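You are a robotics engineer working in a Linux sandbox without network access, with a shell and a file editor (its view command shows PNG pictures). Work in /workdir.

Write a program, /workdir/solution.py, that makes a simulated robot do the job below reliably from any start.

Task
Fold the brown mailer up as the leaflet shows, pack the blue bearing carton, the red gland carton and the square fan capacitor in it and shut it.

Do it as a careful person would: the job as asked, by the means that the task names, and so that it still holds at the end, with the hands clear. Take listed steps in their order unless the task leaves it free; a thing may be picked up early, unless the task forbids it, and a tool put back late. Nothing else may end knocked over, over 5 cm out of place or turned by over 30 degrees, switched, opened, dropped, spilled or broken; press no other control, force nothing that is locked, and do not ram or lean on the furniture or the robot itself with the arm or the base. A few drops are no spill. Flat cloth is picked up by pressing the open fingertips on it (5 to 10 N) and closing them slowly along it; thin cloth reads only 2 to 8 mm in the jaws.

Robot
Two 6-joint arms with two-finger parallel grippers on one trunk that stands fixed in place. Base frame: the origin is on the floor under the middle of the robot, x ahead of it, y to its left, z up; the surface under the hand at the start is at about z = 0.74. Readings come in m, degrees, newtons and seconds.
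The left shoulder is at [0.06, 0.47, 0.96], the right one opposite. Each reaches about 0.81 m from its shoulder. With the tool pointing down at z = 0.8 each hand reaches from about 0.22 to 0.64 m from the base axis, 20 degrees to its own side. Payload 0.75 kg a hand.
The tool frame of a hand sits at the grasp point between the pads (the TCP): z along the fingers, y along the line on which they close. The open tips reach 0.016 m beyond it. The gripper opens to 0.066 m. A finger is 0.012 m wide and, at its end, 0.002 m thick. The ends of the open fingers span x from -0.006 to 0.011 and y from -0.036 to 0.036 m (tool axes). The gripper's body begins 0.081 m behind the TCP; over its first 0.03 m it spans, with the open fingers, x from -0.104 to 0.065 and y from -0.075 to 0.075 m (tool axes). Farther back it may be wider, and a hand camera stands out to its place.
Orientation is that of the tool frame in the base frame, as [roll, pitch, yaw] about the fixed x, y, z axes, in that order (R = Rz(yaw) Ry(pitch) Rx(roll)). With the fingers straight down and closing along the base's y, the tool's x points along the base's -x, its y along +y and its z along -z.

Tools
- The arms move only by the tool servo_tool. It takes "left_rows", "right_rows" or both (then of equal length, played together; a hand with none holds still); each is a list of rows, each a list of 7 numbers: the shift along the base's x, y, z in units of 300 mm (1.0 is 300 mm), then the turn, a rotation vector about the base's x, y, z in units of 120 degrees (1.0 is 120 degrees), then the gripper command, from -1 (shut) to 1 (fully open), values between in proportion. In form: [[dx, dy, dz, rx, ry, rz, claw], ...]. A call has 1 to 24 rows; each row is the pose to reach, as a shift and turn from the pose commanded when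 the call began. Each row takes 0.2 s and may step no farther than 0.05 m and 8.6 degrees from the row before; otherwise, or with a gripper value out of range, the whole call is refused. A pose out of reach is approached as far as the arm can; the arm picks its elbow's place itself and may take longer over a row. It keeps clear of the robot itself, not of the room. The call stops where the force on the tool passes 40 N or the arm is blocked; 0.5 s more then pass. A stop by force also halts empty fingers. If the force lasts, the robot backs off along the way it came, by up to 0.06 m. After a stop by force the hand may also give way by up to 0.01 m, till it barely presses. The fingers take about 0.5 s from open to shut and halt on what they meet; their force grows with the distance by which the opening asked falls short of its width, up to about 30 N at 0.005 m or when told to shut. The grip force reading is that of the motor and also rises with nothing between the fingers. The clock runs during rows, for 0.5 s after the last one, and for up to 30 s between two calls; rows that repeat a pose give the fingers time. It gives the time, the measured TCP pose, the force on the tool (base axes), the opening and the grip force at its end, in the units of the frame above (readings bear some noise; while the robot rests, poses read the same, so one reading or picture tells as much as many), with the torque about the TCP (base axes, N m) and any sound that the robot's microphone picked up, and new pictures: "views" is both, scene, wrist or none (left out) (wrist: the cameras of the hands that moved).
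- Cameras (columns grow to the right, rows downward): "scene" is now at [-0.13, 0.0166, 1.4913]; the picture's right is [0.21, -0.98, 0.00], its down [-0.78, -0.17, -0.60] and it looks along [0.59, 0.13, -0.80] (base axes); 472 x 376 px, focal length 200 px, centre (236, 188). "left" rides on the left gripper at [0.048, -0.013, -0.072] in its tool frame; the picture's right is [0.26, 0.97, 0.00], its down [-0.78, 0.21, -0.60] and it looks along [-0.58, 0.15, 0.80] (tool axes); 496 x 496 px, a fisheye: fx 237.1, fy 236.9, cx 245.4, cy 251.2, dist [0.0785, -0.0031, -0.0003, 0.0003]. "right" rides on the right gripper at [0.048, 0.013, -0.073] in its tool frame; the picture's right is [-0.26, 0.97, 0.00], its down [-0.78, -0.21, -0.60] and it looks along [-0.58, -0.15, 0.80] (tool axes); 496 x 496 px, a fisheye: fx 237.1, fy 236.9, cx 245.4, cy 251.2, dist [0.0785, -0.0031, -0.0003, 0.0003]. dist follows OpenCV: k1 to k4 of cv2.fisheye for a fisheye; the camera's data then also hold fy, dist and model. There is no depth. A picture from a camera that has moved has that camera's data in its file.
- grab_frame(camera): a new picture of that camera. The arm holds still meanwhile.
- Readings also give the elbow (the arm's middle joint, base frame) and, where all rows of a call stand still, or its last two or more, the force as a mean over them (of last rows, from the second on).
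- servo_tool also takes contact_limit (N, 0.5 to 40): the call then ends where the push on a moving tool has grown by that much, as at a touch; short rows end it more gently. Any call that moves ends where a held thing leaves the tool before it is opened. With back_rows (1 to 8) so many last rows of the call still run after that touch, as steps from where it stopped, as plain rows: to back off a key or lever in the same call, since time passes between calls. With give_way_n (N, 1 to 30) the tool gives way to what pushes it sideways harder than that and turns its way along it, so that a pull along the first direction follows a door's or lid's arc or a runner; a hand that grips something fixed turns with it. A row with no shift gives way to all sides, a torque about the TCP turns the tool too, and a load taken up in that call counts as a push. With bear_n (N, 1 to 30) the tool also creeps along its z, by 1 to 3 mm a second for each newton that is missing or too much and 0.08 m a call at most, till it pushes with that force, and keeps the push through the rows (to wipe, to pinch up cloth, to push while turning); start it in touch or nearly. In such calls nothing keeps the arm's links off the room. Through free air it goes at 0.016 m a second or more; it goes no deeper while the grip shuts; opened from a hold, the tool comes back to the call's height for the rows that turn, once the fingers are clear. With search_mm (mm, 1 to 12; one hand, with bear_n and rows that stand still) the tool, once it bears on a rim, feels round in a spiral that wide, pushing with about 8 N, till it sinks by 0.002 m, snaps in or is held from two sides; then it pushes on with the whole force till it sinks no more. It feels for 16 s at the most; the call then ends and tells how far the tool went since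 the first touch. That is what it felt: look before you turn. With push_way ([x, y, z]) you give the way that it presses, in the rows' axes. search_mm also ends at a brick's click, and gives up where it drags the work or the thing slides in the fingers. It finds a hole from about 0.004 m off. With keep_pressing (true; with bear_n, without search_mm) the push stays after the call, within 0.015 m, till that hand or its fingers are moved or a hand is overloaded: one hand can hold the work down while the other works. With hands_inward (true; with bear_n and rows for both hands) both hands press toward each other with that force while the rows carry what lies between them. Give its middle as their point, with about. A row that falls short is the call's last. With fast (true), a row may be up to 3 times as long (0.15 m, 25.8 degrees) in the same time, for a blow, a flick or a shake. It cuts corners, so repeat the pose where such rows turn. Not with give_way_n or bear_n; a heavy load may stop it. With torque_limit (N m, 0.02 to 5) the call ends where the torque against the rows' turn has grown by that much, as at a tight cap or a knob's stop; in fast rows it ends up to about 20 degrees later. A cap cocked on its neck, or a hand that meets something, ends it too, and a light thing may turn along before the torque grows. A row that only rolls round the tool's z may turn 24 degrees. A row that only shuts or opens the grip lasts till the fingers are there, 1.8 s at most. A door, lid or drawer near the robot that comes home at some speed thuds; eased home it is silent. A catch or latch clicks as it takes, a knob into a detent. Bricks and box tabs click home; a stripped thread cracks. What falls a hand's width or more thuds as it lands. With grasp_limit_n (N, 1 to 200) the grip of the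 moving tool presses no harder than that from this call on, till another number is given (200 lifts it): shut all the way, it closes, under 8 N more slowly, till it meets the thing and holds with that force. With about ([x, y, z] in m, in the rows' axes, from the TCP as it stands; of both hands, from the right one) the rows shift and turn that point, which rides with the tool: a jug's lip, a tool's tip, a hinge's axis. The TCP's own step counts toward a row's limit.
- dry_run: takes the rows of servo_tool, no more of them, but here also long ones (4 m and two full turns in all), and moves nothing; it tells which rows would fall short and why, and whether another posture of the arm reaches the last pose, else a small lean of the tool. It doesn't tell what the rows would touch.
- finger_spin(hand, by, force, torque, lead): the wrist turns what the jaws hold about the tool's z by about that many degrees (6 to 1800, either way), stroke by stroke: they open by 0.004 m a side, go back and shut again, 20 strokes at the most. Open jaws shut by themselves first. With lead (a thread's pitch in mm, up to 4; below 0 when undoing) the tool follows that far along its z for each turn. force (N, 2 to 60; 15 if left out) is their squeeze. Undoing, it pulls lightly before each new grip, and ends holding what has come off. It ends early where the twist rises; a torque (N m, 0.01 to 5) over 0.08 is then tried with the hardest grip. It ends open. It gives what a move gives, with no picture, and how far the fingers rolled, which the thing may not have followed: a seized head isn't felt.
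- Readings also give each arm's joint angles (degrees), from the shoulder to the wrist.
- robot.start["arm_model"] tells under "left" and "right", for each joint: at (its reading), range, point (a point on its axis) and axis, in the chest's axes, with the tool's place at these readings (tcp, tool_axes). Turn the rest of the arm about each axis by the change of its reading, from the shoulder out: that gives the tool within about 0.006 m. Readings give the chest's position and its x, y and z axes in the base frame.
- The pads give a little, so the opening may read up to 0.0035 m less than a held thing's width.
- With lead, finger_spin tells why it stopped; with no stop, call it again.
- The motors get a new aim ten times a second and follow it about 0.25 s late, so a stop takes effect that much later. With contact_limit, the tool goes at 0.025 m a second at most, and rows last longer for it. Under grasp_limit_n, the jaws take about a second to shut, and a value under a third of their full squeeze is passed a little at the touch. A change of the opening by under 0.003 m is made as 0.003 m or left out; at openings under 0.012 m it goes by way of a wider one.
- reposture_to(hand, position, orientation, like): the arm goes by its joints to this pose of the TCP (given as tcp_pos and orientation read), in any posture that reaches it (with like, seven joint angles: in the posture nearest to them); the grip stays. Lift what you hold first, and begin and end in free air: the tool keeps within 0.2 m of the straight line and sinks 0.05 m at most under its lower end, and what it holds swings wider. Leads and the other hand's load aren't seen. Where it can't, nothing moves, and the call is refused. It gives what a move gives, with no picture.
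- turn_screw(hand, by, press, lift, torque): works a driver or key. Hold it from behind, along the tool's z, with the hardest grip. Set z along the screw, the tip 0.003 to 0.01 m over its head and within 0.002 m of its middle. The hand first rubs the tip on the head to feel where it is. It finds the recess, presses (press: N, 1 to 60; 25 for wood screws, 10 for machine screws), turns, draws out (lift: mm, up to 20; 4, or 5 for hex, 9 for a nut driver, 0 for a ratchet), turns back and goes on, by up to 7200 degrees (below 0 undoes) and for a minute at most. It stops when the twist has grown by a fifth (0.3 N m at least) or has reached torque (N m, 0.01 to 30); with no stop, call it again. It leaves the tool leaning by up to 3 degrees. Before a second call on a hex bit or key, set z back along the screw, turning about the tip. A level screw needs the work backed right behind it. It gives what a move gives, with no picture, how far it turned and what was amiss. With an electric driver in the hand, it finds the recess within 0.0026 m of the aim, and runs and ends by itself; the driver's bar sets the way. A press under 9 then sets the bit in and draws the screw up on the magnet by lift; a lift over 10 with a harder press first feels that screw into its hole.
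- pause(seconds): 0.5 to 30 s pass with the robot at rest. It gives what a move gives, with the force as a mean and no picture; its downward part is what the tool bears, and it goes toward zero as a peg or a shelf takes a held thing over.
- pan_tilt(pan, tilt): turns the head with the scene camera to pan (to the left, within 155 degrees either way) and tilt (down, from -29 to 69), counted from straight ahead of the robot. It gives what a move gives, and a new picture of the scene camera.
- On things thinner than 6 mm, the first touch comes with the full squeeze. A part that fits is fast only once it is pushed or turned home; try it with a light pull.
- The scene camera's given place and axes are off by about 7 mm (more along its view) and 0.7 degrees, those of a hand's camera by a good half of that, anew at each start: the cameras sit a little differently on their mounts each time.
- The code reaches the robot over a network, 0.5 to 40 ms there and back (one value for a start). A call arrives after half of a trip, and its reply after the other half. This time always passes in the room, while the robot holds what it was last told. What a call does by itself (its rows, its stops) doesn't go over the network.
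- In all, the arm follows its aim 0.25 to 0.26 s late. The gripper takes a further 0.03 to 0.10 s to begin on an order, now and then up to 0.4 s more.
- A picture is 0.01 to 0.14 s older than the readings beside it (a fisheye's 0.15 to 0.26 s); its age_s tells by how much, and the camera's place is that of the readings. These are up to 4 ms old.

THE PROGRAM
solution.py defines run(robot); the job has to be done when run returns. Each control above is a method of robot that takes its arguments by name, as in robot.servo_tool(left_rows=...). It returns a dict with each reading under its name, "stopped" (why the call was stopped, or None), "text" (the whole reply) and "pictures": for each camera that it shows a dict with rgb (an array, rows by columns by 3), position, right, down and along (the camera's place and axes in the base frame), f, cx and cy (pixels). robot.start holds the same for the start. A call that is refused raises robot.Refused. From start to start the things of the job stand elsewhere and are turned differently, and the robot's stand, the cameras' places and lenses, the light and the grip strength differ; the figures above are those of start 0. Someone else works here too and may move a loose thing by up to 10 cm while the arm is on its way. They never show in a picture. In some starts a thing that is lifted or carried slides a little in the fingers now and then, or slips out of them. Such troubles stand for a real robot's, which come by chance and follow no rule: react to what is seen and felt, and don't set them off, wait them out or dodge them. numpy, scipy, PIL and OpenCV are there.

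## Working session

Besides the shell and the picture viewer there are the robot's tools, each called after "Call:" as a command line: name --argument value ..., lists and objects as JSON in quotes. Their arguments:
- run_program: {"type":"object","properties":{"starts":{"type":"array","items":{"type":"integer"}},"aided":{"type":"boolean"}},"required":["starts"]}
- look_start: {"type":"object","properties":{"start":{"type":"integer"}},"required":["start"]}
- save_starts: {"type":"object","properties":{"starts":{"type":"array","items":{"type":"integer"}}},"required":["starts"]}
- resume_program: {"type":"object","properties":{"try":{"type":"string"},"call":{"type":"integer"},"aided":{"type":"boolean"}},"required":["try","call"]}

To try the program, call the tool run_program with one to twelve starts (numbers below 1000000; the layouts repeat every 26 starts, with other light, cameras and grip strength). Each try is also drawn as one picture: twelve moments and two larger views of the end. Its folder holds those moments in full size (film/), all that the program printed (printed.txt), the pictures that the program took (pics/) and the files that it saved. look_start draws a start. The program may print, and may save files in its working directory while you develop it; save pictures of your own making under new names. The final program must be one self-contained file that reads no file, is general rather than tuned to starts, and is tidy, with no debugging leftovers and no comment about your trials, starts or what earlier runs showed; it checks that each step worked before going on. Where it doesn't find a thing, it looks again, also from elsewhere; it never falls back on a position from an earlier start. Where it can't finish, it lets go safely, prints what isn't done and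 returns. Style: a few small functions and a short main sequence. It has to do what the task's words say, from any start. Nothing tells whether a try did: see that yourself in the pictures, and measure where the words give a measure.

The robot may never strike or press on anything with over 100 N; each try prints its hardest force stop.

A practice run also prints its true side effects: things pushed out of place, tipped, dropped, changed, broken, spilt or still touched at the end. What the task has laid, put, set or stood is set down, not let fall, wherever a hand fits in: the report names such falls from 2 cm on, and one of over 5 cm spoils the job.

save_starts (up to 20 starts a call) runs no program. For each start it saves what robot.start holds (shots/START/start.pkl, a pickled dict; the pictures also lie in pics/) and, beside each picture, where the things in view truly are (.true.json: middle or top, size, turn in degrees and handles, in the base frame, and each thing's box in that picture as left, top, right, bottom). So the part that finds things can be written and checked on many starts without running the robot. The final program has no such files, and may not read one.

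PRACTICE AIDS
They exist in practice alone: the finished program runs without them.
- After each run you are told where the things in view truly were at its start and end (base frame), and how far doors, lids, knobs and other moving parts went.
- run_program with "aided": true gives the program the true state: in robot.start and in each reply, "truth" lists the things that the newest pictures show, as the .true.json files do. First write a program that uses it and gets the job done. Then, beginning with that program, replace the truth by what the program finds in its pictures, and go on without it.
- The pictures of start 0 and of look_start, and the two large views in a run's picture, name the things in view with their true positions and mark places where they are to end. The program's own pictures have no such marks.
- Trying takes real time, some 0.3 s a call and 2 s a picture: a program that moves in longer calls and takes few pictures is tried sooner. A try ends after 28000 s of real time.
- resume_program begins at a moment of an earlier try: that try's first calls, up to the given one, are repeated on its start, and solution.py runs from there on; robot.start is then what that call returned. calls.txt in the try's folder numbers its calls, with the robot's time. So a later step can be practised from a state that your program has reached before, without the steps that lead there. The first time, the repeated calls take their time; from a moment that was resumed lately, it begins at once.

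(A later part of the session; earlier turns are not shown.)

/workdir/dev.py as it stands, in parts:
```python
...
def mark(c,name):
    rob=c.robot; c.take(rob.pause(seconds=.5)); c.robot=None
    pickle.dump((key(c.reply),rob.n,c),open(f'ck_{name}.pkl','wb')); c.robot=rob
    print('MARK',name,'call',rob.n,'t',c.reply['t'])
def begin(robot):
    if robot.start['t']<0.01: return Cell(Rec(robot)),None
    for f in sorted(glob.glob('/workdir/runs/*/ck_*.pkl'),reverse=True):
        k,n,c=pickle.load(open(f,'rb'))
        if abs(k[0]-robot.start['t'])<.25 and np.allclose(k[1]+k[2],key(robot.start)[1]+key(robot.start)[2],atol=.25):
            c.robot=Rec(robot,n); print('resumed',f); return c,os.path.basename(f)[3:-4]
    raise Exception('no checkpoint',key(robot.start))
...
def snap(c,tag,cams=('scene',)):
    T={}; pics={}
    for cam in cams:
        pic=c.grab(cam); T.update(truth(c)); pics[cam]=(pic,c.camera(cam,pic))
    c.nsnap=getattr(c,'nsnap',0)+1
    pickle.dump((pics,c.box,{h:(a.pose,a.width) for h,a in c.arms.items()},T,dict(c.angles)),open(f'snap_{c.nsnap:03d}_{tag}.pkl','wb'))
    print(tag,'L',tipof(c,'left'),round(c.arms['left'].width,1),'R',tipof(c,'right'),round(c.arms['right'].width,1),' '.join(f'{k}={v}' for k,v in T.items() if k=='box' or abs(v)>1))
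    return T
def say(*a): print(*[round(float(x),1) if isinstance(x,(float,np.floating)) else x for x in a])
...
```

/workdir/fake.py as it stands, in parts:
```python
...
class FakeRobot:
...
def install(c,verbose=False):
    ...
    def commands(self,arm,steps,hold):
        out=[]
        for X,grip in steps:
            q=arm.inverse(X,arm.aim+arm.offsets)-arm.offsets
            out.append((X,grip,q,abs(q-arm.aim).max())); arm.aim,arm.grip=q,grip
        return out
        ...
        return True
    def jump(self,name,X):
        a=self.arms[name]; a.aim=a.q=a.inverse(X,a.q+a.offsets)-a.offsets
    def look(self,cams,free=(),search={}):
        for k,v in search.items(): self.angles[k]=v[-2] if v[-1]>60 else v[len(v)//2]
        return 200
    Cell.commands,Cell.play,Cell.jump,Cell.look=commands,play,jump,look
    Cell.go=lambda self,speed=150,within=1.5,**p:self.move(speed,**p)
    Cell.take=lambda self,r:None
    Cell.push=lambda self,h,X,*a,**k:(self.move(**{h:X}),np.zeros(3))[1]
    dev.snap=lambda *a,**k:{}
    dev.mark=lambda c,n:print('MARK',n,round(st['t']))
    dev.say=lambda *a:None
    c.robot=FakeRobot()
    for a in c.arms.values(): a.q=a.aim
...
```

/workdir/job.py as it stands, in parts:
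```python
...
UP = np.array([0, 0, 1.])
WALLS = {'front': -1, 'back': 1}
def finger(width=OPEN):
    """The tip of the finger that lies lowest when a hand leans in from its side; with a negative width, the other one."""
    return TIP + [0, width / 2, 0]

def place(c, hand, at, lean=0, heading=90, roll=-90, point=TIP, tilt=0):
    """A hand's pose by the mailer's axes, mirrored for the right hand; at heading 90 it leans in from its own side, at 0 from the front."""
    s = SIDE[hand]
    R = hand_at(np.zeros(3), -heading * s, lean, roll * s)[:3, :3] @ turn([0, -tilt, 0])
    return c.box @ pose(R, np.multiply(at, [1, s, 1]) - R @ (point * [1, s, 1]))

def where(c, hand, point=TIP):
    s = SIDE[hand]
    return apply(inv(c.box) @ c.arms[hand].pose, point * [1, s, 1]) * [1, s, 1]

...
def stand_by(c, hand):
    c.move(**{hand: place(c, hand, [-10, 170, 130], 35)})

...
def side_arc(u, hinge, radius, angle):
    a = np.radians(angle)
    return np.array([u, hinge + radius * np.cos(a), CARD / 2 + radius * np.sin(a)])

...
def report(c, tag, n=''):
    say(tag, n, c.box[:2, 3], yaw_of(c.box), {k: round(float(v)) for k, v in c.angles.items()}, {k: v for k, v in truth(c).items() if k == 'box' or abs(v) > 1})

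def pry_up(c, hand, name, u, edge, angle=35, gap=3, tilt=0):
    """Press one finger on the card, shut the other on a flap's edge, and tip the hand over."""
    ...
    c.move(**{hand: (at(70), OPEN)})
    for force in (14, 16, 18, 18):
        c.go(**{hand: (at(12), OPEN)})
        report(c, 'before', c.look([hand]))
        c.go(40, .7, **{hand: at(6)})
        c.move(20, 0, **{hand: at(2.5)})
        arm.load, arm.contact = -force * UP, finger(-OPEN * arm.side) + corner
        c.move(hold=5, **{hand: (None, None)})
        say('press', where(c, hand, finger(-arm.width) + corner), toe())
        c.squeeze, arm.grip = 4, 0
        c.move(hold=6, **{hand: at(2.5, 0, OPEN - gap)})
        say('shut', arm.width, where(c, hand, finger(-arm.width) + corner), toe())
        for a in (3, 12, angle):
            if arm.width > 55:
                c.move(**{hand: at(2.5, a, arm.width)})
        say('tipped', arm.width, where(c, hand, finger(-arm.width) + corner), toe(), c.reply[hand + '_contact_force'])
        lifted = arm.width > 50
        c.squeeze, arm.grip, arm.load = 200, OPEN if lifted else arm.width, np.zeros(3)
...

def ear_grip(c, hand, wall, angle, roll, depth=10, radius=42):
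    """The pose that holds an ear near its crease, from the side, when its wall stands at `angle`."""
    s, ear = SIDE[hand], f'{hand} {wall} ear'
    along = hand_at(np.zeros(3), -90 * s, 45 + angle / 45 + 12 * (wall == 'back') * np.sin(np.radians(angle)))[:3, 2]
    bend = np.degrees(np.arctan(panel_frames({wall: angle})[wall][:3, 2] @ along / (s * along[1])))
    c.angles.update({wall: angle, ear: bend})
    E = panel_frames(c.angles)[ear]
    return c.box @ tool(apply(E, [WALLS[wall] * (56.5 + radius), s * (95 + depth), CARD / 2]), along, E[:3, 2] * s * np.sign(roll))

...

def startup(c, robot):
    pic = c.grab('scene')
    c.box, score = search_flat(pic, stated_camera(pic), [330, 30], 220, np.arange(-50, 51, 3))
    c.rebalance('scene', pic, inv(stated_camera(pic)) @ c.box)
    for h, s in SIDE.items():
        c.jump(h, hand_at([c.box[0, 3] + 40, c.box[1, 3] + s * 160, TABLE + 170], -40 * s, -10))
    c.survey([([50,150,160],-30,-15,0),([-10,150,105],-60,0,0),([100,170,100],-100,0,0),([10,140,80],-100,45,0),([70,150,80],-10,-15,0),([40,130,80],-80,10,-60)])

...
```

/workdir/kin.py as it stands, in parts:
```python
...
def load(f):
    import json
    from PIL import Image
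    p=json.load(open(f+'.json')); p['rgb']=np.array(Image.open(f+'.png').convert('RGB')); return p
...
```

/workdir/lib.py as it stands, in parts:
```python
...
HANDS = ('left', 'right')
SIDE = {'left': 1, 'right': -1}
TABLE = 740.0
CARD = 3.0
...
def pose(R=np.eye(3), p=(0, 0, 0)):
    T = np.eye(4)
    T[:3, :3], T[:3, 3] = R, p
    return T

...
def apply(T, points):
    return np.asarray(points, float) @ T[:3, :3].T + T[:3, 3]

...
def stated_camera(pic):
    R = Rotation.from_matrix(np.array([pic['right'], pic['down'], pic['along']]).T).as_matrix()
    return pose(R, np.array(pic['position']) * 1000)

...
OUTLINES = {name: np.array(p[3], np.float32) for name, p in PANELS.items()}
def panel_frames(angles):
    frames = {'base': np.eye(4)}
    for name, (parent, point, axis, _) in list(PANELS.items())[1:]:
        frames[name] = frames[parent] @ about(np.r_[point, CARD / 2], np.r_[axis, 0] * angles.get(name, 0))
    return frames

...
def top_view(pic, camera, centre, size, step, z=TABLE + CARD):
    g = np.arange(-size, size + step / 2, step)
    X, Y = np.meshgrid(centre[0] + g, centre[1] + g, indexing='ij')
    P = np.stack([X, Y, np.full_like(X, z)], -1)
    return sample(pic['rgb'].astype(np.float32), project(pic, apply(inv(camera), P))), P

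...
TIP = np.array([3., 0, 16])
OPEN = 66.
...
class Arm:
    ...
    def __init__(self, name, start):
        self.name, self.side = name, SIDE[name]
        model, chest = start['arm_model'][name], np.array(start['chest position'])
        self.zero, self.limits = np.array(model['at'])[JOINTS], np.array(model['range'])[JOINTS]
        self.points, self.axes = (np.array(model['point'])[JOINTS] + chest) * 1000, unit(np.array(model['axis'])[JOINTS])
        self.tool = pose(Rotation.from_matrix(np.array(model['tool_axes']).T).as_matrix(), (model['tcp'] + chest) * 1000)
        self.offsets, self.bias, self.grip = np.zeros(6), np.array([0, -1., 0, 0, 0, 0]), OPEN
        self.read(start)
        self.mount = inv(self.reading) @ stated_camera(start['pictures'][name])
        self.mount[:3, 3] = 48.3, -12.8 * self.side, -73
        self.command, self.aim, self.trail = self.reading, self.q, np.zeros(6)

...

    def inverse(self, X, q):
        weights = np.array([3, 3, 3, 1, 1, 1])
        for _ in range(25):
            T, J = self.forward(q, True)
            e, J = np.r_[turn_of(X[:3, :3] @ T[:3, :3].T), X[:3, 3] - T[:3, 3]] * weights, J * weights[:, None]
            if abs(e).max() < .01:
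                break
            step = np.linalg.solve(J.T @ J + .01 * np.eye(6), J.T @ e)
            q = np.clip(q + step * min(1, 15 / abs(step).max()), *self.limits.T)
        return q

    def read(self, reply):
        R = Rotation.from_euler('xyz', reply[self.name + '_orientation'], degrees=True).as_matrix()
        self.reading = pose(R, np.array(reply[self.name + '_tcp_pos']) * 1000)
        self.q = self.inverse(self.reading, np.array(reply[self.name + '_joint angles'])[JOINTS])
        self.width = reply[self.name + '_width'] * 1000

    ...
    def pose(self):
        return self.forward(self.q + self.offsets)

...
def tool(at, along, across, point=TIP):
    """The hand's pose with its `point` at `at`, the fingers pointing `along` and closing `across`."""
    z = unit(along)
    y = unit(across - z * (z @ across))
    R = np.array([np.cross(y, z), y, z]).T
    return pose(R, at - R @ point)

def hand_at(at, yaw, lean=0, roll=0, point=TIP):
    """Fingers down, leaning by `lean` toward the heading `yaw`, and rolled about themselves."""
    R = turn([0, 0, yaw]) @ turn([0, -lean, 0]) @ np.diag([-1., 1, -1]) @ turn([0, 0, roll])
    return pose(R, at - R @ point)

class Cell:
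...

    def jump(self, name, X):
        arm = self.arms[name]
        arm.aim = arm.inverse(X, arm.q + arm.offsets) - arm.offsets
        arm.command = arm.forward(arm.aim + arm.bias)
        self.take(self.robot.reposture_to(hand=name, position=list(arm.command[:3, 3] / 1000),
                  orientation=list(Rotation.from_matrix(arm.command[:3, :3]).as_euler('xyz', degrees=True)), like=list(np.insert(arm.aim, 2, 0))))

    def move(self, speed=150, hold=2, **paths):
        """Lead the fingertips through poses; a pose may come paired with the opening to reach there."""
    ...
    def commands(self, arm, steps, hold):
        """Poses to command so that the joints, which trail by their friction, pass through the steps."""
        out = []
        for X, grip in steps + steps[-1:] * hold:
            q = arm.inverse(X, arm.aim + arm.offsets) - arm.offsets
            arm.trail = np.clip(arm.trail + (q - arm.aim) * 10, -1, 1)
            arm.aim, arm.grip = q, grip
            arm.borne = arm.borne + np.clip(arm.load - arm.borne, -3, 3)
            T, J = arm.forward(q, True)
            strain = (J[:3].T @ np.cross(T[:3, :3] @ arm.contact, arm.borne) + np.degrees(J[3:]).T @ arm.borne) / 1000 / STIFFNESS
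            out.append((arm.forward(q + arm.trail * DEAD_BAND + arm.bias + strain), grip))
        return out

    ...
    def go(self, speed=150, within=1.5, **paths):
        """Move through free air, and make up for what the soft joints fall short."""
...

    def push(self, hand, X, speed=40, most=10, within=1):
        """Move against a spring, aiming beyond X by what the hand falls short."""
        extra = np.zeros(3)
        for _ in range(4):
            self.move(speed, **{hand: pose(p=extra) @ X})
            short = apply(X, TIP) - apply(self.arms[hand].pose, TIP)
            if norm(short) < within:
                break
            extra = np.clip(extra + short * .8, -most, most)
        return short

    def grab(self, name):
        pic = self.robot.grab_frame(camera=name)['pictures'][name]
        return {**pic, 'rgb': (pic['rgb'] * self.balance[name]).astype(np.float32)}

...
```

Call:
resume_program --try "018_start12" --call 38 --aided true

```text
start 12: the program ran to its end; ended at 128 s after 61 calls; force stops 0; side effects: none; picture: runs/021_start12/film.png
truly, at the start (base frame, m): brown mailer middle [0.346, -0.017, 0.741], turned -84.0 degrees; blue bearing carton middle [0.673, 0.179, 0.748], turned -92.0 degrees; brown mailer inside top [0.35, -0.017, 0.743], turned -84.0 degrees; red gland carton middle [0.477, 0.211, 0.749], turned 100.0 degrees; square fan capacitor middle [0.595, -0.32, 0.748], turned 16.0 degrees; brown mailer right outer wall middle [0.358, -0.146, 0.741], turned to -0.0 degrees (shut 90.0, open 0.0); brown mailer right front ear middle [0.271, -0.145, 0.741], turned to -0.0 degrees (shut 90.0, open 0.0); brown mailer right wall top middle [0.362, -0.181, 0.741], turned to 0.0 degrees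 (shut 90.0, open 0.0); brown mailer right inner wall middle [0.365, -0.215, 0.741], turned to 0.0 degrees (shut 90.0, open 0.0); brown mailer right back ear middle [0.443, -0.128, 0.741], turned to 0.0 degrees (shut 90.0, open 0.0); brown mailer front wall middle [0.258, -0.026, 0.741], turned to -0.0 degrees (shut 90.0, open 0.0); brown mailer back wall middle [0.433, -0.009, 0.741], turned to -0.0 degrees (shut 90.0, open 0.0); brown mailer left outer wall middle [0.333, 0.112, 0.741], turned to -0.0 degrees (shut 90.0, open 0.0); brown mailer left wall top middle [0.33, 0.147, 0.741], turned to 0.0 degrees (shut 90.0, open 0.0); brown mailer left inner wall middle [0.326, 0.181, 0.741], turned to 0.0 degrees (shut 90.0, open 0.0); brown mailer right lid wing middle [0.53, -0.11, 0.741], turned to 0.0 degrees (shut 90.0, open 0.0)
truly, at the end (base frame, m): brown mailer middle [0.382, -0.017, 0.742], turned -90.0 degrees; blue bearing carton middle [0.673, 0.179, 0.748], turned -92.0 degrees; brown mailer inside top [0.386, -0.017, 0.743], turned -90.0 degrees; red gland carton middle [0.477, 0.211, 0.749], turned 100.0 degrees; square fan capacitor middle [0.595, -0.32, 0.748], turned 16.0 degrees; brown mailer left front ear middle [0.317, 0.102, 0.771], turned to -9.8 degrees (shut 90.0, open 0.0); brown mailer left wall top middle [0.381, 0.148, 0.742], turned to 0.2 degrees (shut 90.0, open 0.0); brown mailer left inner wall middle [0.381, 0.182, 0.742], turned to -0.0 degrees (shut 90.0, open 0.0); brown mailer right wall top middle [0.383, -0.182, 0.742], turned to 0.1 degrees (shut 90.0, open 0.0); brown mailer right inner wall middle [0.383, -0.216, 0.742], turned to -0.0 degrees (shut 90.0, open 0.0); brown mailer right front ear middle [0.313, -0.135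, 0.77], turned to -22.8 degrees (shut 90.0, open 0.0); brown mailer left outer wall middle [0.381, 0.113, 0.742], turned to 0.0 degrees (shut 90.0, open 0.0); brown mailer right outer wall middle [0.383, -0.147, 0.742], turned to 0.0 degrees (shut 90.0, open 0.0); brown mailer right back ear middle [0.469, -0.136, 0.742], turned to 0.1 degrees (shut 90.0, open 0.0); brown mailer left back ear middle [0.468, 0.104, 0.742], turned to 0.0 degrees (shut 90.0, open 0.0); brown mailer front wall middle [0.322, -0.017, 0.773], turned to 83.6 degrees (shut 90.0, open 0.0)
truly, parts that move: brown mailer right outer wall turns from 90 (shut) to 0 (open) degrees: -0 at the start, -0 to 0.7 on the way, 0 at the end; brown mailer right front ear turns from 90 (shut) to 0 (open) degrees: -0 at the start, -45.6 to -0 on the way, -22.8 at the end; brown mailer right wall top turns from 90 (shut) to 0 (open) degrees: 0 at the start, 0 to 0.2 on the way, 0.1 at the end; brown mailer right inner wall turns from 90 (shut) to 0 (open) degrees: 0 at the start, 0 to 0 on the way, -0 at the end; brown mailer right back ear turns from 90 (shut) to 0 (open) degrees: 0 at the start, 0 to 0.1 on the way, 0.1 at the end; brown mailer front wall turns from 90 (shut) to 0 (open) degrees: -0 at the start, -0 to 151.3 on the way, 83.6 at the end; brown mailer back wall turns from 90 (shut) to 0 (open) degrees: -0 at the start, -0 to 3.7 on the way, 0 at the end; brown mailer left outer wall turns from 90 (shut) to 0 (open) degrees: -0 at the start, -0 to 0.1 on the way, 0 at the end
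resumed /workdir/runs/018_start12/ck_slid.pkl
before 193 [386.6 -12. ] 0.5 {} {'box': ([0.381, -0.011, 0.742], 1.0, 0)}
press [-80.1  82.7   3. ] [-80.4 148.8   0.5]
shut 64.0 [-80.1  83.2   3. ] [-80.5 147.1   1. ]
tipped 58.8 [-80.1  84.6   4. ] [-80.4 137.   30.8] [-6.5, 16.6, 19.4]
pried 304 [388.4 -13.6] 0.8 {'left front ear': 17} {'box': ([0.381, -0.013, 0.741], 1.0, 0), 'LfrontE': 12.6}
fork L [-99.1 110.2  18.3] 16.1 R [ 24.5 -34.1   2.8] 0.0 box=([0.381, -0.013, 0.741], 1.0, 0) LfrontE=35.2
pinch L [-98.  100.8   8. ] 2.1 R [ 24.5 -34.1   2.8] 0.0 box=([0.381, -0.013, 0.741], 1.0, 0) LfrontE=44.1
45 L [-88.8 103.3  32.1] 5.3 R [ 24.8 -33.7   4.9] 0.0 box=([0.382, -0.013, 0.745], 1.0, 4) LfrontE=39.6 back=3.7 front=22.4
90 L [-59.2 106.8  39.2] 2.4 R [ 24.6 -35.    3. ] 0.0 box=([0.381, -0.014, 0.742], 1.0, 0) LfrontE=1.6 front=87.0
130 L [-38.7 103.9  35.2] 2.4 R [ 24.7 -35.2   2.8] 0.0 box=([0.381, -0.014, 0.741], 1.0, 0) LfrontE=-28.4 front=128.4
155 L [-25.7 100.4  27.7] 3.2 R [ 26.5 -37.2   2.4] 0.0 box=([0.383, -0.016, 0.741], 1.0, 0) LfrontE=-35.8 front=147.7 RfrontE=-28.5
[ 1.1  5.1 -7.5]
press L [-18.8  97.6  26.1] 3.8 R [ 29.4 -39.4   2.6] 0.0 box=([0.387, -0.018, 0.741], 0.0, 0) LfrontE=-36.6 front=150.8 RfrontE=-45.2
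front 537 [390. -17.] 0.2 {'left front ear': -9, 'front': 85} {'box': ([0.384, -0.016, 0.741], 0.0, 0), 'LfrontE': -9.8, 'front': 83.6, 'RfrontE': -22.8}
free L [-62.5 158.4  93.1] 24.5 R [ 25.3 -33.    2.6] 0.0 box=([0.384, -0.016, 0.741], 0.0, 0) LfrontE=-9.8 front=83.6 RfrontE=-22.8
MARK front call 99 t 128.2
```

```bash
cd /workdir
python3 - <<'E'
s=open('lib.py').read()
s=s.replace("""            q = np.clip(q + step * min(1, 15 / abs(step).max()), *self.limits.T)
        return q
""","""            q = q + step * min(1, 15 / abs(step).max())
            q[:5] = np.clip(q[:5], *self.limits[:5].T)
        return np.r_[q[:5], np.clip(q[5], *self.limits[5] + [spare, -spare])]
""")
s=s.replace("def inverse(self, X, q):","def inverse(self, X, q, spare=0):")
s=s.replace("""            q = arm.inverse(X, arm.aim + arm.offsets) - arm.offsets
            arm.trail""","""            q = arm.inverse(X, arm.aim + arm.offsets, 8) - arm.offsets
            arm.trail""")
a=s.index('    def push(self'); b=s.index('    def grab(self')
s=s[:a]+'''    def push(self, speed=40, most=10, within=1, **goals):
        """Move against a spring, aiming beyond the goals by what the hands fall short."""
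        extra = {name: np.zeros(3) for name in goals}
        for _ in range(4):
            self.move(speed, **{name: pose(p=extra[name]) @ X for name, X in goals.items()})
            short = {name: apply(X, TIP) - apply(self.arms[name].pose, TIP) for name, X in goals.items()}
            if max(map(norm, short.values())) < within:
                break
            extra = {name: np.clip(extra[name] + short[name] * .8, -most, most) for name in goals}
        return short

'''+s[b:]
open('lib.py','w').write(s)
s=open('fake.py').read()
s=s.replace("Cell.push=lambda self,h,X,*a,**k:(self.move(**{h:X}),np.zeros(3))[1]","Cell.push=lambda self,speed=0,most=0,within=0,**k:(self.move(**k),{})[1]")
s=s.replace("q=arm.inverse(X,arm.aim+arm.offsets)-arm.offsets","q=arm.inverse(X,arm.aim+arm.offsets,8)-arm.offsets")
open('fake.py','w').write(s)
s=open('job.py').read()
a=s.index('def ear_grip'); b=s.index('def startup')
s=s[:a]+'''def each(path):
    return {hand: path(hand) for hand in HANDS}

def ear_grip(c, hand, wall, angle, depth=10, radius=42):
    """The pose that holds an ear near its crease, from the side, when its wall stands at `angle`."""
    s, ear = SIDE[hand], f'{hand} {wall} ear'
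    along = hand_at(np.zeros(3), -90 * s, 45 + angle / 45 + 12 * (wall == 'back') * np.sin(np.radians(angle)))[:3, 2]
    bend = np.degrees(np.arctan(panel_frames({wall: angle})[wall][:3, 2] @ along / (s * along[1])))
    c.angles.update({wall: angle, ear: bend})
    E = panel_frames(c.angles)[ear]
    return c.box @ tool(apply(E, [WALLS[wall] * (56.5 + radius), s * (95 + depth), CARD / 2]), along, -s * E[:3, 2])

def pinch_ears(c, wall):
    at = lambda hand, r, a, width, z=0: (place(c, hand, side_arc((98.5 - 6 * (r > 30)) * WALLS[wall], 95, r, a) + z * UP, 45 + 10 * (a < 20), point=finger(width)), width)
    c.move(**each(lambda hand: at(hand, 75, 0, OPEN, 60)))
    c.go(**each(lambda hand: at(hand, 66, 0, OPEN, 8)))
    report(c, 'pried', c.look(HANDS, [f'{hand} {wall} ear' for hand in HANDS]))
    c.go(40, **each(lambda hand: at(hand, 58, 0, OPEN, 3)))
    c.move(60, **each(lambda hand: [at(hand, 41, 6, OPEN), at(hand, 41, 35, 40), at(hand, 24, 33, 16)]))
    snap(c, 'fork', HANDS)
    c.go(40, **each(lambda hand: (ear_grip(c, hand, wall, 0), 9)))
    c.move(hold=4, **each(lambda hand: (None, 0)))
    snap(c, 'pinch', HANDS)

def fold_wall(c, wall, most=160):
    for hand in HANDS:
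        pry_up(c, hand, f'{hand} {wall} ear', 80 * WALLS[wall], 147.3, 33, tilt=30 * (wall == 'back'))
        stand_by(c, hand)
    mark(c, wall + 'pried')
    roll_wall(c, wall, most)

def roll_wall(c, wall, most=160):
    pinch_ears(c, wall)
    arc = lambda a, b: each(lambda hand: [ear_grip(c, hand, wall, t) for t in np.linspace(a, b, int(abs(b - a) / 9) + 2)[1:]])
    for a, b in ((0, 45), (45, 90), (90, 130), (130, 150)):
        c.move(**arc(a, b))
        snap(c, str(b), ('scene', 'left'))
    say(c.push(most=6, **each(lambda hand: ear_grip(c, hand, wall, most))))
    snap(c, 'press', ('scene', 'left'))
    c.move(**arc(most, 84))
    c.move(hold=3, **each(lambda hand: (None, 24)))
    c.move(**each(lambda hand: c.arms[hand].target @ pose(p=[0, 0, -70])))
    report(c, wall, c.look(HANDS, [wall, *(f'{hand} {wall} ear' for hand in HANDS)]))
    snap(c, 'free', ('scene', 'left'))

'''+s[b:]
s=s.replace("""        say('press', where(c, hand, finger(-arm.width) + corner), toe())
""","")
open('job.py','w').write(s)
E
cat > solution.py <<E
import sys; sys.path.insert(0,'/workdir')
from job import *
def run(robot):
    c,at=begin(robot)
    fold_wall(c,'back')
    mark(c,'back')
E
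python3 fake.py slid
```

```text
MARK backpried 16
  roll_wall:111 {'l IK': 17, 'r IK': 19}
  roll_wall:111 {'l IK': 37, 'r IK': 39}
  roll_wall:113 {'l IK': 45, 'r IK': 48}
  roll_wall:115 {'l IK': 38, 'r IK': 41}
MARK back 35
```

```bash
cd /workdir && python3 - <<'E'
s=open('lib.py').read()
s=s.replace("""    def jump(self, name, X):
        arm = self.arms[name]
        arm.aim = arm.inverse(X, arm.q + arm.offsets) - arm.offsets
""","""    def jump(self, name, X, flip=False):
        \"\"\"Go to a pose by the joints, if asked with the wrist turned over.\"\"\"
        arm = self.arms[name]
        q = arm.inverse(X, arm.q + arm.offsets)
        if flip:
            q = np.r_[q[:3], q[3] % 360 - 180, -q[4], q[5] % 360 - 180]
        arm.aim = arm.inverse(X, q) - arm.offsets
""")
open('lib.py','w').write(s)
s=open('fake.py').read()
s=s.replace("""    def jump(self,name,X):
        a=self.arms[name]; a.aim=a.q=a.inverse(X,a.q+a.offsets)-a.offsets""","""    def jump(self,name,X,flip=False):
        a=self.arms[name]; q=a.inverse(X,a.q+a.offsets)
        if flip: q=np.r_[q[:3], q[3] % 360 - 180, -q[4], q[5] % 360 - 180]
        a.aim=a.q=a.inverse(X,q)-a.offsets; print('jump',name,a.q)""")
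open('fake.py','w').write(s)
s=open('job.py').read()
s=s.replace("""    pinch_ears(c, wall)
    arc""","""    flip = lambda: [c.jump(hand, place(c, hand, [60, 220, 130], 50), True) for hand in HANDS if wall == 'back']
    flip()
    pinch_ears(c, wall)
    arc""")
s=s.replace("""    snap(c, 'free', ('scene', 'left'))
""","""    snap(c, 'free', ('scene', 'left'))
    c.move(**each(lambda hand: place(c, hand, [60, 240, 130], 50)))
    flip()
""")
open('job.py','w').write(s)
E
python3 fake.py slid
```

```text
MARK backpried 16
jump left [  13.2   24.3  107.5 -114.4  -52.8  154.2]
jump right [  10.8   23.6  108.9 -116.9  -57.3  152. ]
jump left [ 13.2  24.3 107.5  65.6  58.1 -25.8]
jump right [ 10.8  23.6 108.9  63.1  58.  -28. ]
MARK back 35
```

Call:
resume_program --try "018_start12" --call 38 --aided true

```text
start 12: the program ran to its end; ended at 166 s after 87 calls; force stops 0; side effects: none; picture: runs/022_start12/film.png
truly, at the start (base frame, m): brown mailer middle [0.346, -0.017, 0.741], turned -84.0 degrees; blue bearing carton middle [0.673, 0.179, 0.748], turned -92.0 degrees; brown mailer inside top [0.35, -0.017, 0.743], turned -84.0 degrees; red gland carton middle [0.477, 0.211, 0.749], turned 100.0 degrees; square fan capacitor middle [0.595, -0.32, 0.748], turned 16.0 degrees; brown mailer right outer wall middle [0.358, -0.146, 0.741], turned to -0.0 degrees (shut 90.0, open 0.0); brown mailer right front ear middle [0.271, -0.145, 0.741], turned to -0.0 degrees (shut 90.0, open 0.0); brown mailer right wall top middle [0.362, -0.181, 0.741], turned to 0.0 degrees (shut 90.0, open 0.0); brown mailer right inner wall middle [0.365, -0.215, 0.741], turned to 0.0 degrees (shut 90.0, open 0.0); brown mailer right back ear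 middle [0.443, -0.128, 0.741], turned to 0.0 degrees (shut 90.0, open 0.0); brown mailer front wall middle [0.258, -0.026, 0.741], turned to -0.0 degrees (shut 90.0, open 0.0); brown mailer back wall middle [0.433, -0.009, 0.741], turned to -0.0 degrees (shut 90.0, open 0.0); brown mailer left outer wall middle [0.333, 0.112, 0.741], turned to -0.0 degrees (shut 90.0, open 0.0); brown mailer left wall top middle [0.33, 0.147, 0.741], turned to 0.0 degrees (shut 90.0, open 0.0); brown mailer left inner wall middle [0.326, 0.181, 0.741], turned to 0.0 degrees (shut 90.0, open 0.0); brown mailer right lid wing middle [0.53, -0.11, 0.741], turned to 0.0 degrees (shut 90.0, open 0.0)
truly, at the end (base frame, m): brown mailer middle [0.374, -0.006, 0.741], turned -87.0 degrees; blue bearing carton middle [0.673, 0.179, 0.748], turned -92.0 degrees; brown mailer inside top [0.378, -0.006, 0.743], turned -87.0 degrees; red gland carton middle [0.488, 0.18, 0.749], turned 91.0 degrees; square fan capacitor middle [0.595, -0.32, 0.748], turned 16.0 degrees; brown mailer left lid wing middle [0.441, 0.107, 0.859], turned to 0.4 degrees (shut 90.0, open 0.0); brown mailer right lid wing middle [0.451, -0.113, 0.859], turned to 1.3 degrees (shut 90.0, open 0.0); brown mailer left inner wall middle [0.364, 0.193, 0.742], turned to 0.1 degrees (shut 90.0, open 0.0); brown mailer left back ear middle [0.432, 0.117, 0.771], turned to -8.4 degrees (shut 90.0, open 0.0); brown mailer right back ear middle [0.442, -0.123, 0.771], turned to -5.1 degrees (shut 90.0, open 0.0); brown mailer right inner wall middle [0.384, -0.205, 0.742], turned to 0.0 degrees (shut 90.0, open 0.0); brown mailer left wall top middle [0.366, 0.159, 0.742], turned to 0.3 degrees (shut 90.0, open 0.0); brown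 mailer right wall top middle [0.382, -0.171, 0.742], turned to 0.2 degrees (shut 90.0, open 0.0); brown mailer left outer wall middle [0.368, 0.124, 0.742], turned to 0.3 degrees (shut 90.0, open 0.0); brown mailer right outer wall middle [0.38, -0.136, 0.742], turned to 0.0 degrees (shut 90.0, open 0.0); brown mailer left front ear middle [0.282, 0.11, 0.742], turned to 1.1 degrees (shut 90.0, open 0.0)
truly, parts that move: brown mailer right outer wall turns from 90 (shut) to 0 (open) degrees: -0 at the start, -0 to 2.3 on the way, 0 at the end; brown mailer right front ear turns from 90 (shut) to 0 (open) degrees: -0 at the start, -0 to -0 on the way, 0 at the end; brown mailer right wall top turns from 90 (shut) to 0 (open) degrees: 0 at the start, 0 to 0.2 on the way, 0.2 at the end; brown mailer right inner wall turns from 90 (shut) to 0 (open) degrees: 0 at the start, 0 to 0 on the way, 0 at the end; brown mailer right back ear turns from 90 (shut) to 0 (open) degrees: 0 at the start, -35.5 to 40.5 on the way, -5.1 at the end; brown mailer front wall turns from 90 (shut) to 0 (open) degrees: -0 at the start, -0 to -0 on the way, -0 at the end; brown mailer back wall turns from 90 (shut) to 0 (open) degrees: -0 at the start, -0.1 to 151.1 on the way, 82.2 at the end; brown mailer left outer wall turns from 90 (shut) to 0 (open) degrees: -0 at the start, -0 to 1.4 on the way, 0.3 at the end
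resumed /workdir/runs/018_start12/ck_slid.pkl
before 112 [385.8 -11.5] 0.4 {} {'box': ([0.381, -0.011, 0.742], 1.0, 0)}
shut 62.3 [79.6 86.   3.3] [ 78.7 148.3   1.2]
tipped 58.8 [78.5 86.5  4.2] [ 77.5 137.9  32.8] [-6.4, 17.2, 20.5]
before 120 [385.7 -15.2] 0.9 {'left back ear': 15} {'box': ([0.381, -0.012, 0.742], 1.0, 0)}
shut 61.2 [80.4 87.2  2.6] [ 79.2 148.4   0.5]
tipped 57.7 [79.6 87.9  3.2] [ 78.1 138.3  31.1] [-2.8, -14.2, 18.6]
MARK backpried call 73 t 96.7
pried 480 [387.3 -11.4] 0.6 {'left back ear': 14, 'right back ear': 13} {'box': ([0.381, -0.009, 0.742], 1.0, 0), 'LbackE': 13.4, 'RbackE': 12.7}
fork L [ 96.6 115.1   6.9] 15.7 R [  98.1 -111.7   19.7] 16.1 box=([0.385, -0.002, 0.742], 2.0, 0) LbackE=31.0 RbackE=29.4
pinch L [ 99.  105.1   7. ] 6.6 R [ 99.7 -98.7  15.6] 2.4 box=([0.386, 0.004, 0.746], 2.0, 2) RbackE=40.5 LbackE=48.4 Rwing=2.2 Router=2.3
45 L [ 72.3 101.4  19.7] 4.9 R [  83.8 -106.8   31.6] 3.5 box=([0.374, -0.01, 0.742], 6.0, 1) RbackE=33.2 LbackE=29.6 Rwing=1.4 back=28.9
90 L [ 46.8 100.9  37.2] 2.1 R [  59.  -111.2   40.8] 1.8 box=([0.376, -0.007, 0.744], 5.0, 1) RbackE=4.6 LbackE=-4.3 Rwing=1.4 Louter=1.4 back=87.2
130 L [ 27.9 102.8  29.6] 3.2 R [  32.7 -107.5   34.5] 1.8 box=([0.373, 0.0, 0.741], 0.0, 0) RbackE=-23.1 LbackE=-25.8 Rwing=1.4 back=128.2 LfrontE=1.2
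150 L [ 17.5 102.6  20.3] 3.8 R [  24.7 -105.4   30. ] 1.8 box=([0.372, -0.001, 0.741], 1.0, 0) RbackE=-31.1 LbackE=-37.5 Rwing=1.4 back=147.7 LfrontE=1.2
{'left': array([ 2.5, -0.1,  2.9]), 'right': array([-5.4,  0.4, -8.6])}
press L [ 16.5 103.3  18.4] 4.6 R [  24.4 -103.6   30. ] 3.2 box=([0.372, 0.0, 0.741], 1.0, 0) RbackE=-35.2 LbackE=-43.8 Rwing=1.4 back=151.0 LfrontE=1.2
back 414 [380.2  -6.3] 2.5 {'left back ear': -6, 'right back ear': -3, 'back': 83} {'box': ([0.374, -0.006, 0.741], 3.0, 0), 'LbackE': -8.4, 'Rwing': 1.3, 'RbackE': -5.1}
free L [ 61.3 154.   68.2] 24.1 R [  57.5 -171.5   76.6] 23.8 box=([0.374, -0.006, 0.741], 3.0, 0) LbackE=-8.4 Rwing=1.3 RbackE=-5.1
MARK back call 125 t 165.7
```

```bash
cd /workdir && python3 show.py 022 "" 4 380 && ls runs/022_start12/
```

```text
calls.txt
ck_back.pkl
ck_backpried.pkl
film
film.png
pics
printed.txt
snap_001_fork.pkl
snap_002_pinch.pkl
snap_003_45.pkl
snap_004_90.pkl
snap_005_130.pkl
snap_006_150.pkl
snap_007_press.pkl
snap_008_free.pkl
solution.py
```

View /workdir/v/a.png

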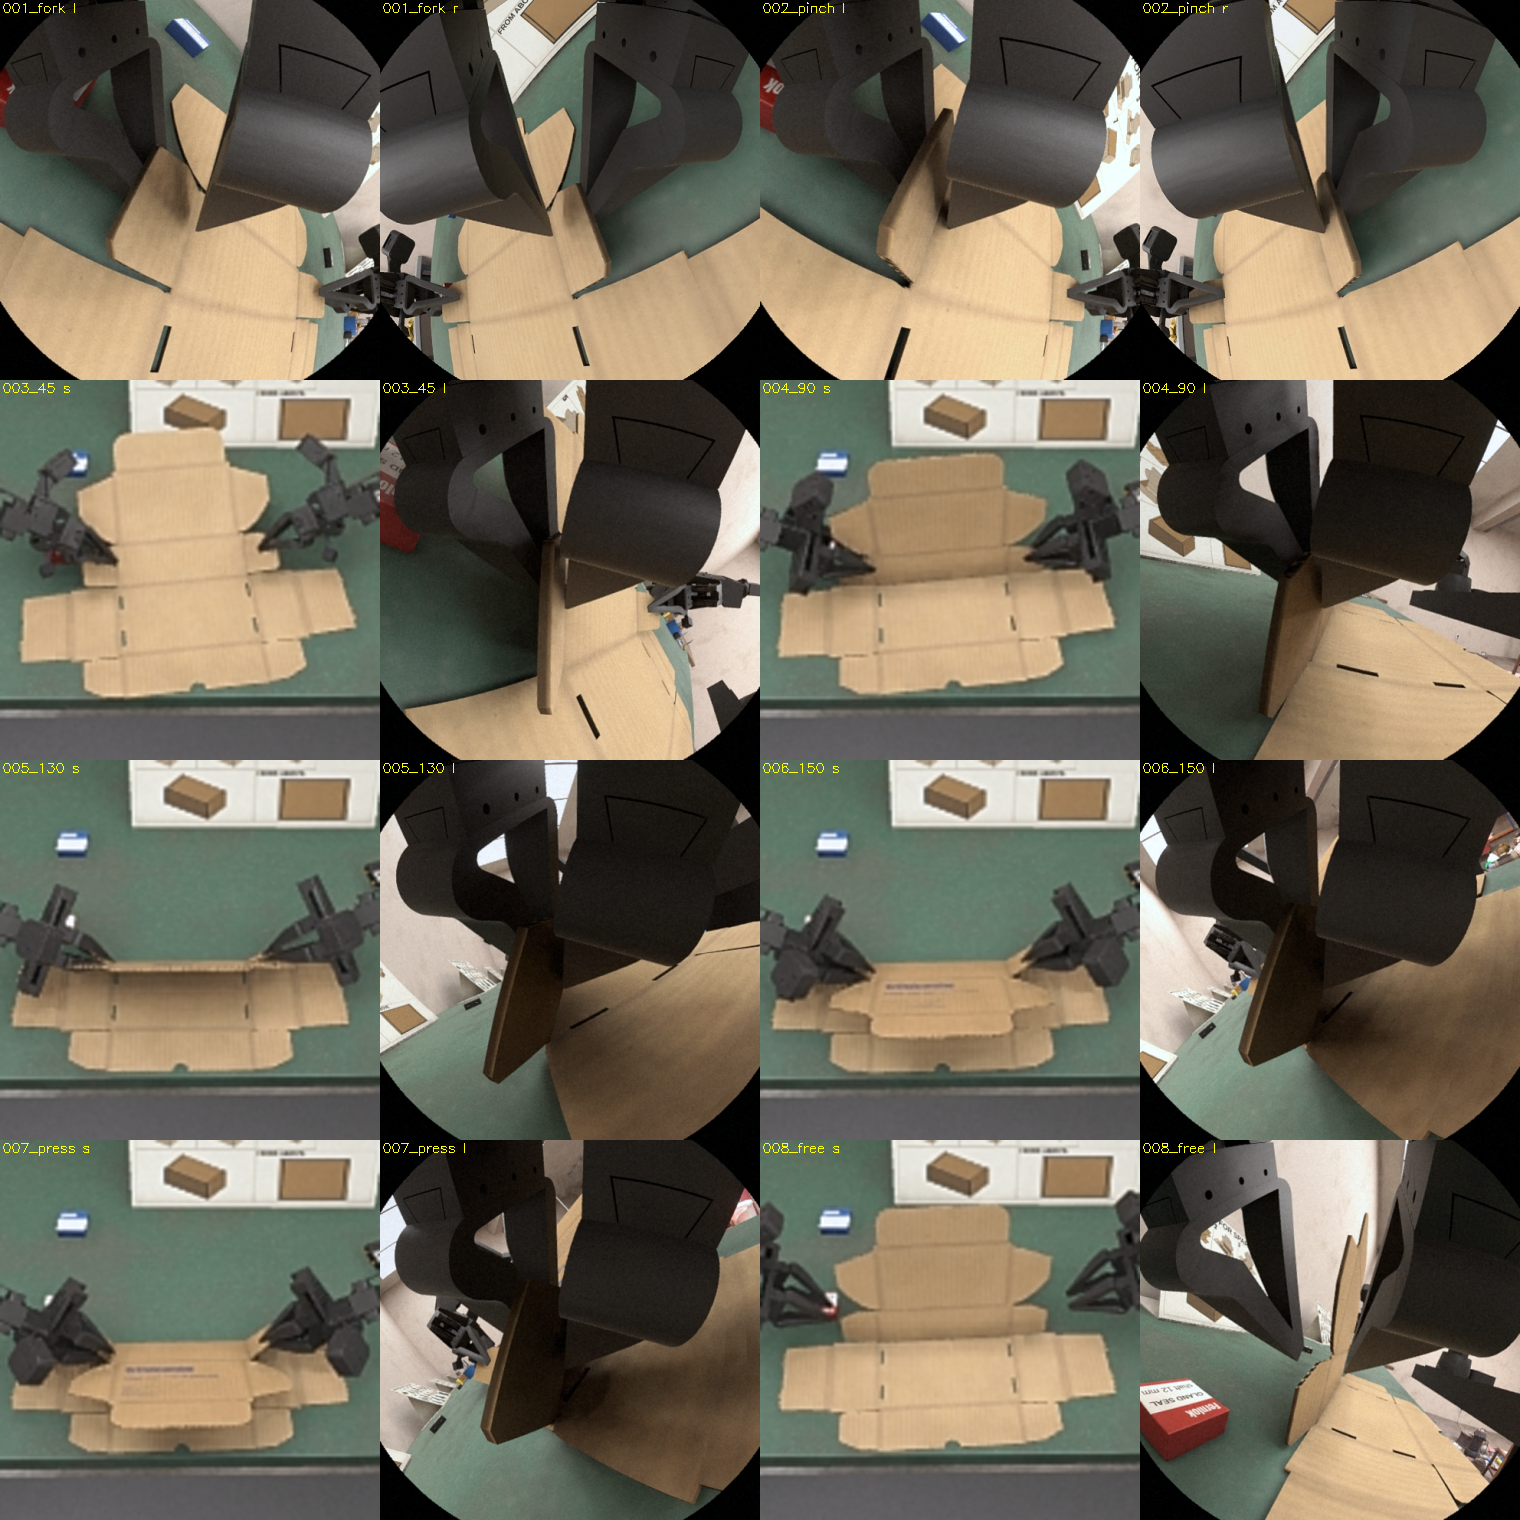

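```bash
cd /workdir
ls shots/0 shots/0/pics; cat shots/0/pics/000_scene.true.json | head -c 1500; cat > lay.py <<'E'
import pickle,json,glob,numpy as np,cv2
from PIL import Image
from lib import *
ims=[]
for k in range(26):
    st=pickle.load(open(f'shots/{k}/start.pkl','rb')); pic=st['pictures']['scene']
    rgb,P=top_view(pic,stated_camera(pic),[450,0],700,4,TABLE)
    im=np.ascontiguousarray(np.clip(rgb,0,255).astype(np.uint8)[::-1,::-1])
    px=lambda x,y:(int((700-y)/4),int((1150-x)/4))
    cv2.rectangle(im,px(530,350),px(250,-350),(255,255,0),1)
    for q in OUTLINES.values(): cv2.polylines(im,[np.array([px(390+u,v) for u,v in q])],True,(255,0,255),1)
    im=im[75:255].copy(); cv2.putText(im,str(k),(2,12),0,.5,(255,255,0)); ims.append(im)
ims+=[ims[0]*0]*2
Image.fromarray(np.vstack([np.hstack(ims[i:i+4]) for i in range(0,28,4)])).save('v/a.png')
E
python3 lay.py
```

```text
shots/0:
pics
start.pkl

shots/0/pics:
000_left.json
000_left.png
000_left.true.json
000_right.json
000_right.png
000_right.true.json
000_scene.json
000_scene.png
000_scene.true.json
{"time_s": 0.0, "things": [{"name": "brown mailer", "centre": [0.3, 0.111, 0.741], "size": [0.196, 0.113, 0.003], "yaw": -76.0, "tilt": 0, "foot_top_z": [0.74, 0.743], "box": [214, 199, 261, 223]}, {"name": "blue bearing carton", "centre": [0.286, 0.407, 0.748], "size": [0.046, 0.046, 0.016], "yaw": 1.0, "tilt": 0, "foot_top_z": [0.74, 0.756], "box": [165, 195, 179, 206]}, {"name": "brown mailer inside", "top": [0.304, 0.112, 0.743], "size": [0.152, 0.086], "yaw": -76.0}, {"name": "red gland carton", "centre": [0.512, 0.418, 0.749], "size": [0.042, 0.042, 0.018], "yaw": -34.0, "tilt": 0, "foot_top_z": [0.74, 0.758], "box": [181, 159, 193, 169]}, {"name": "square fan capacitor", "centre": [0.392, -0.282, 0.748], "size":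 [0.047, 0.037, 0.017], "yaw": 19.0, "tilt": 0, "foot_top_z": [0.74, 0.757], "box": [324, 203, 336, 214]}, {"name": "brown mailer left lid wing", "centre": [0.442, 0.261, 0.741], "handles": [[0.448, 0.286, 0.741]], "moves": "turns", "axis": [0.97, 0.25, 0.0], "pivot": [0.446, 0.238, 0.741], "now": 0.0, "shut_open": [90.0, 0.0], "box": [207, 173, 218, 189]}, {"name": "brown mailer left back ear", "centre": [0.354, 0.249, 0.741], "handles": [[0.346, 0.267, 0.741]], "moves": "turns", "axis": [0.97, 0.25, 0.0], "pivot": [0.363, 0.225, 0.741], "now": 0.0, "shut_open": [90.0, 0.0], "box": [204, 190, 216, 200]}, {"name": "brown mailer left inner wall", "centre": [0.251, 0.304, 0.741], "handles": [[0.245, 0.327, 0.741]], "moves": "turns", "axis": [0.97, 0.25, 0.0], "piv
```

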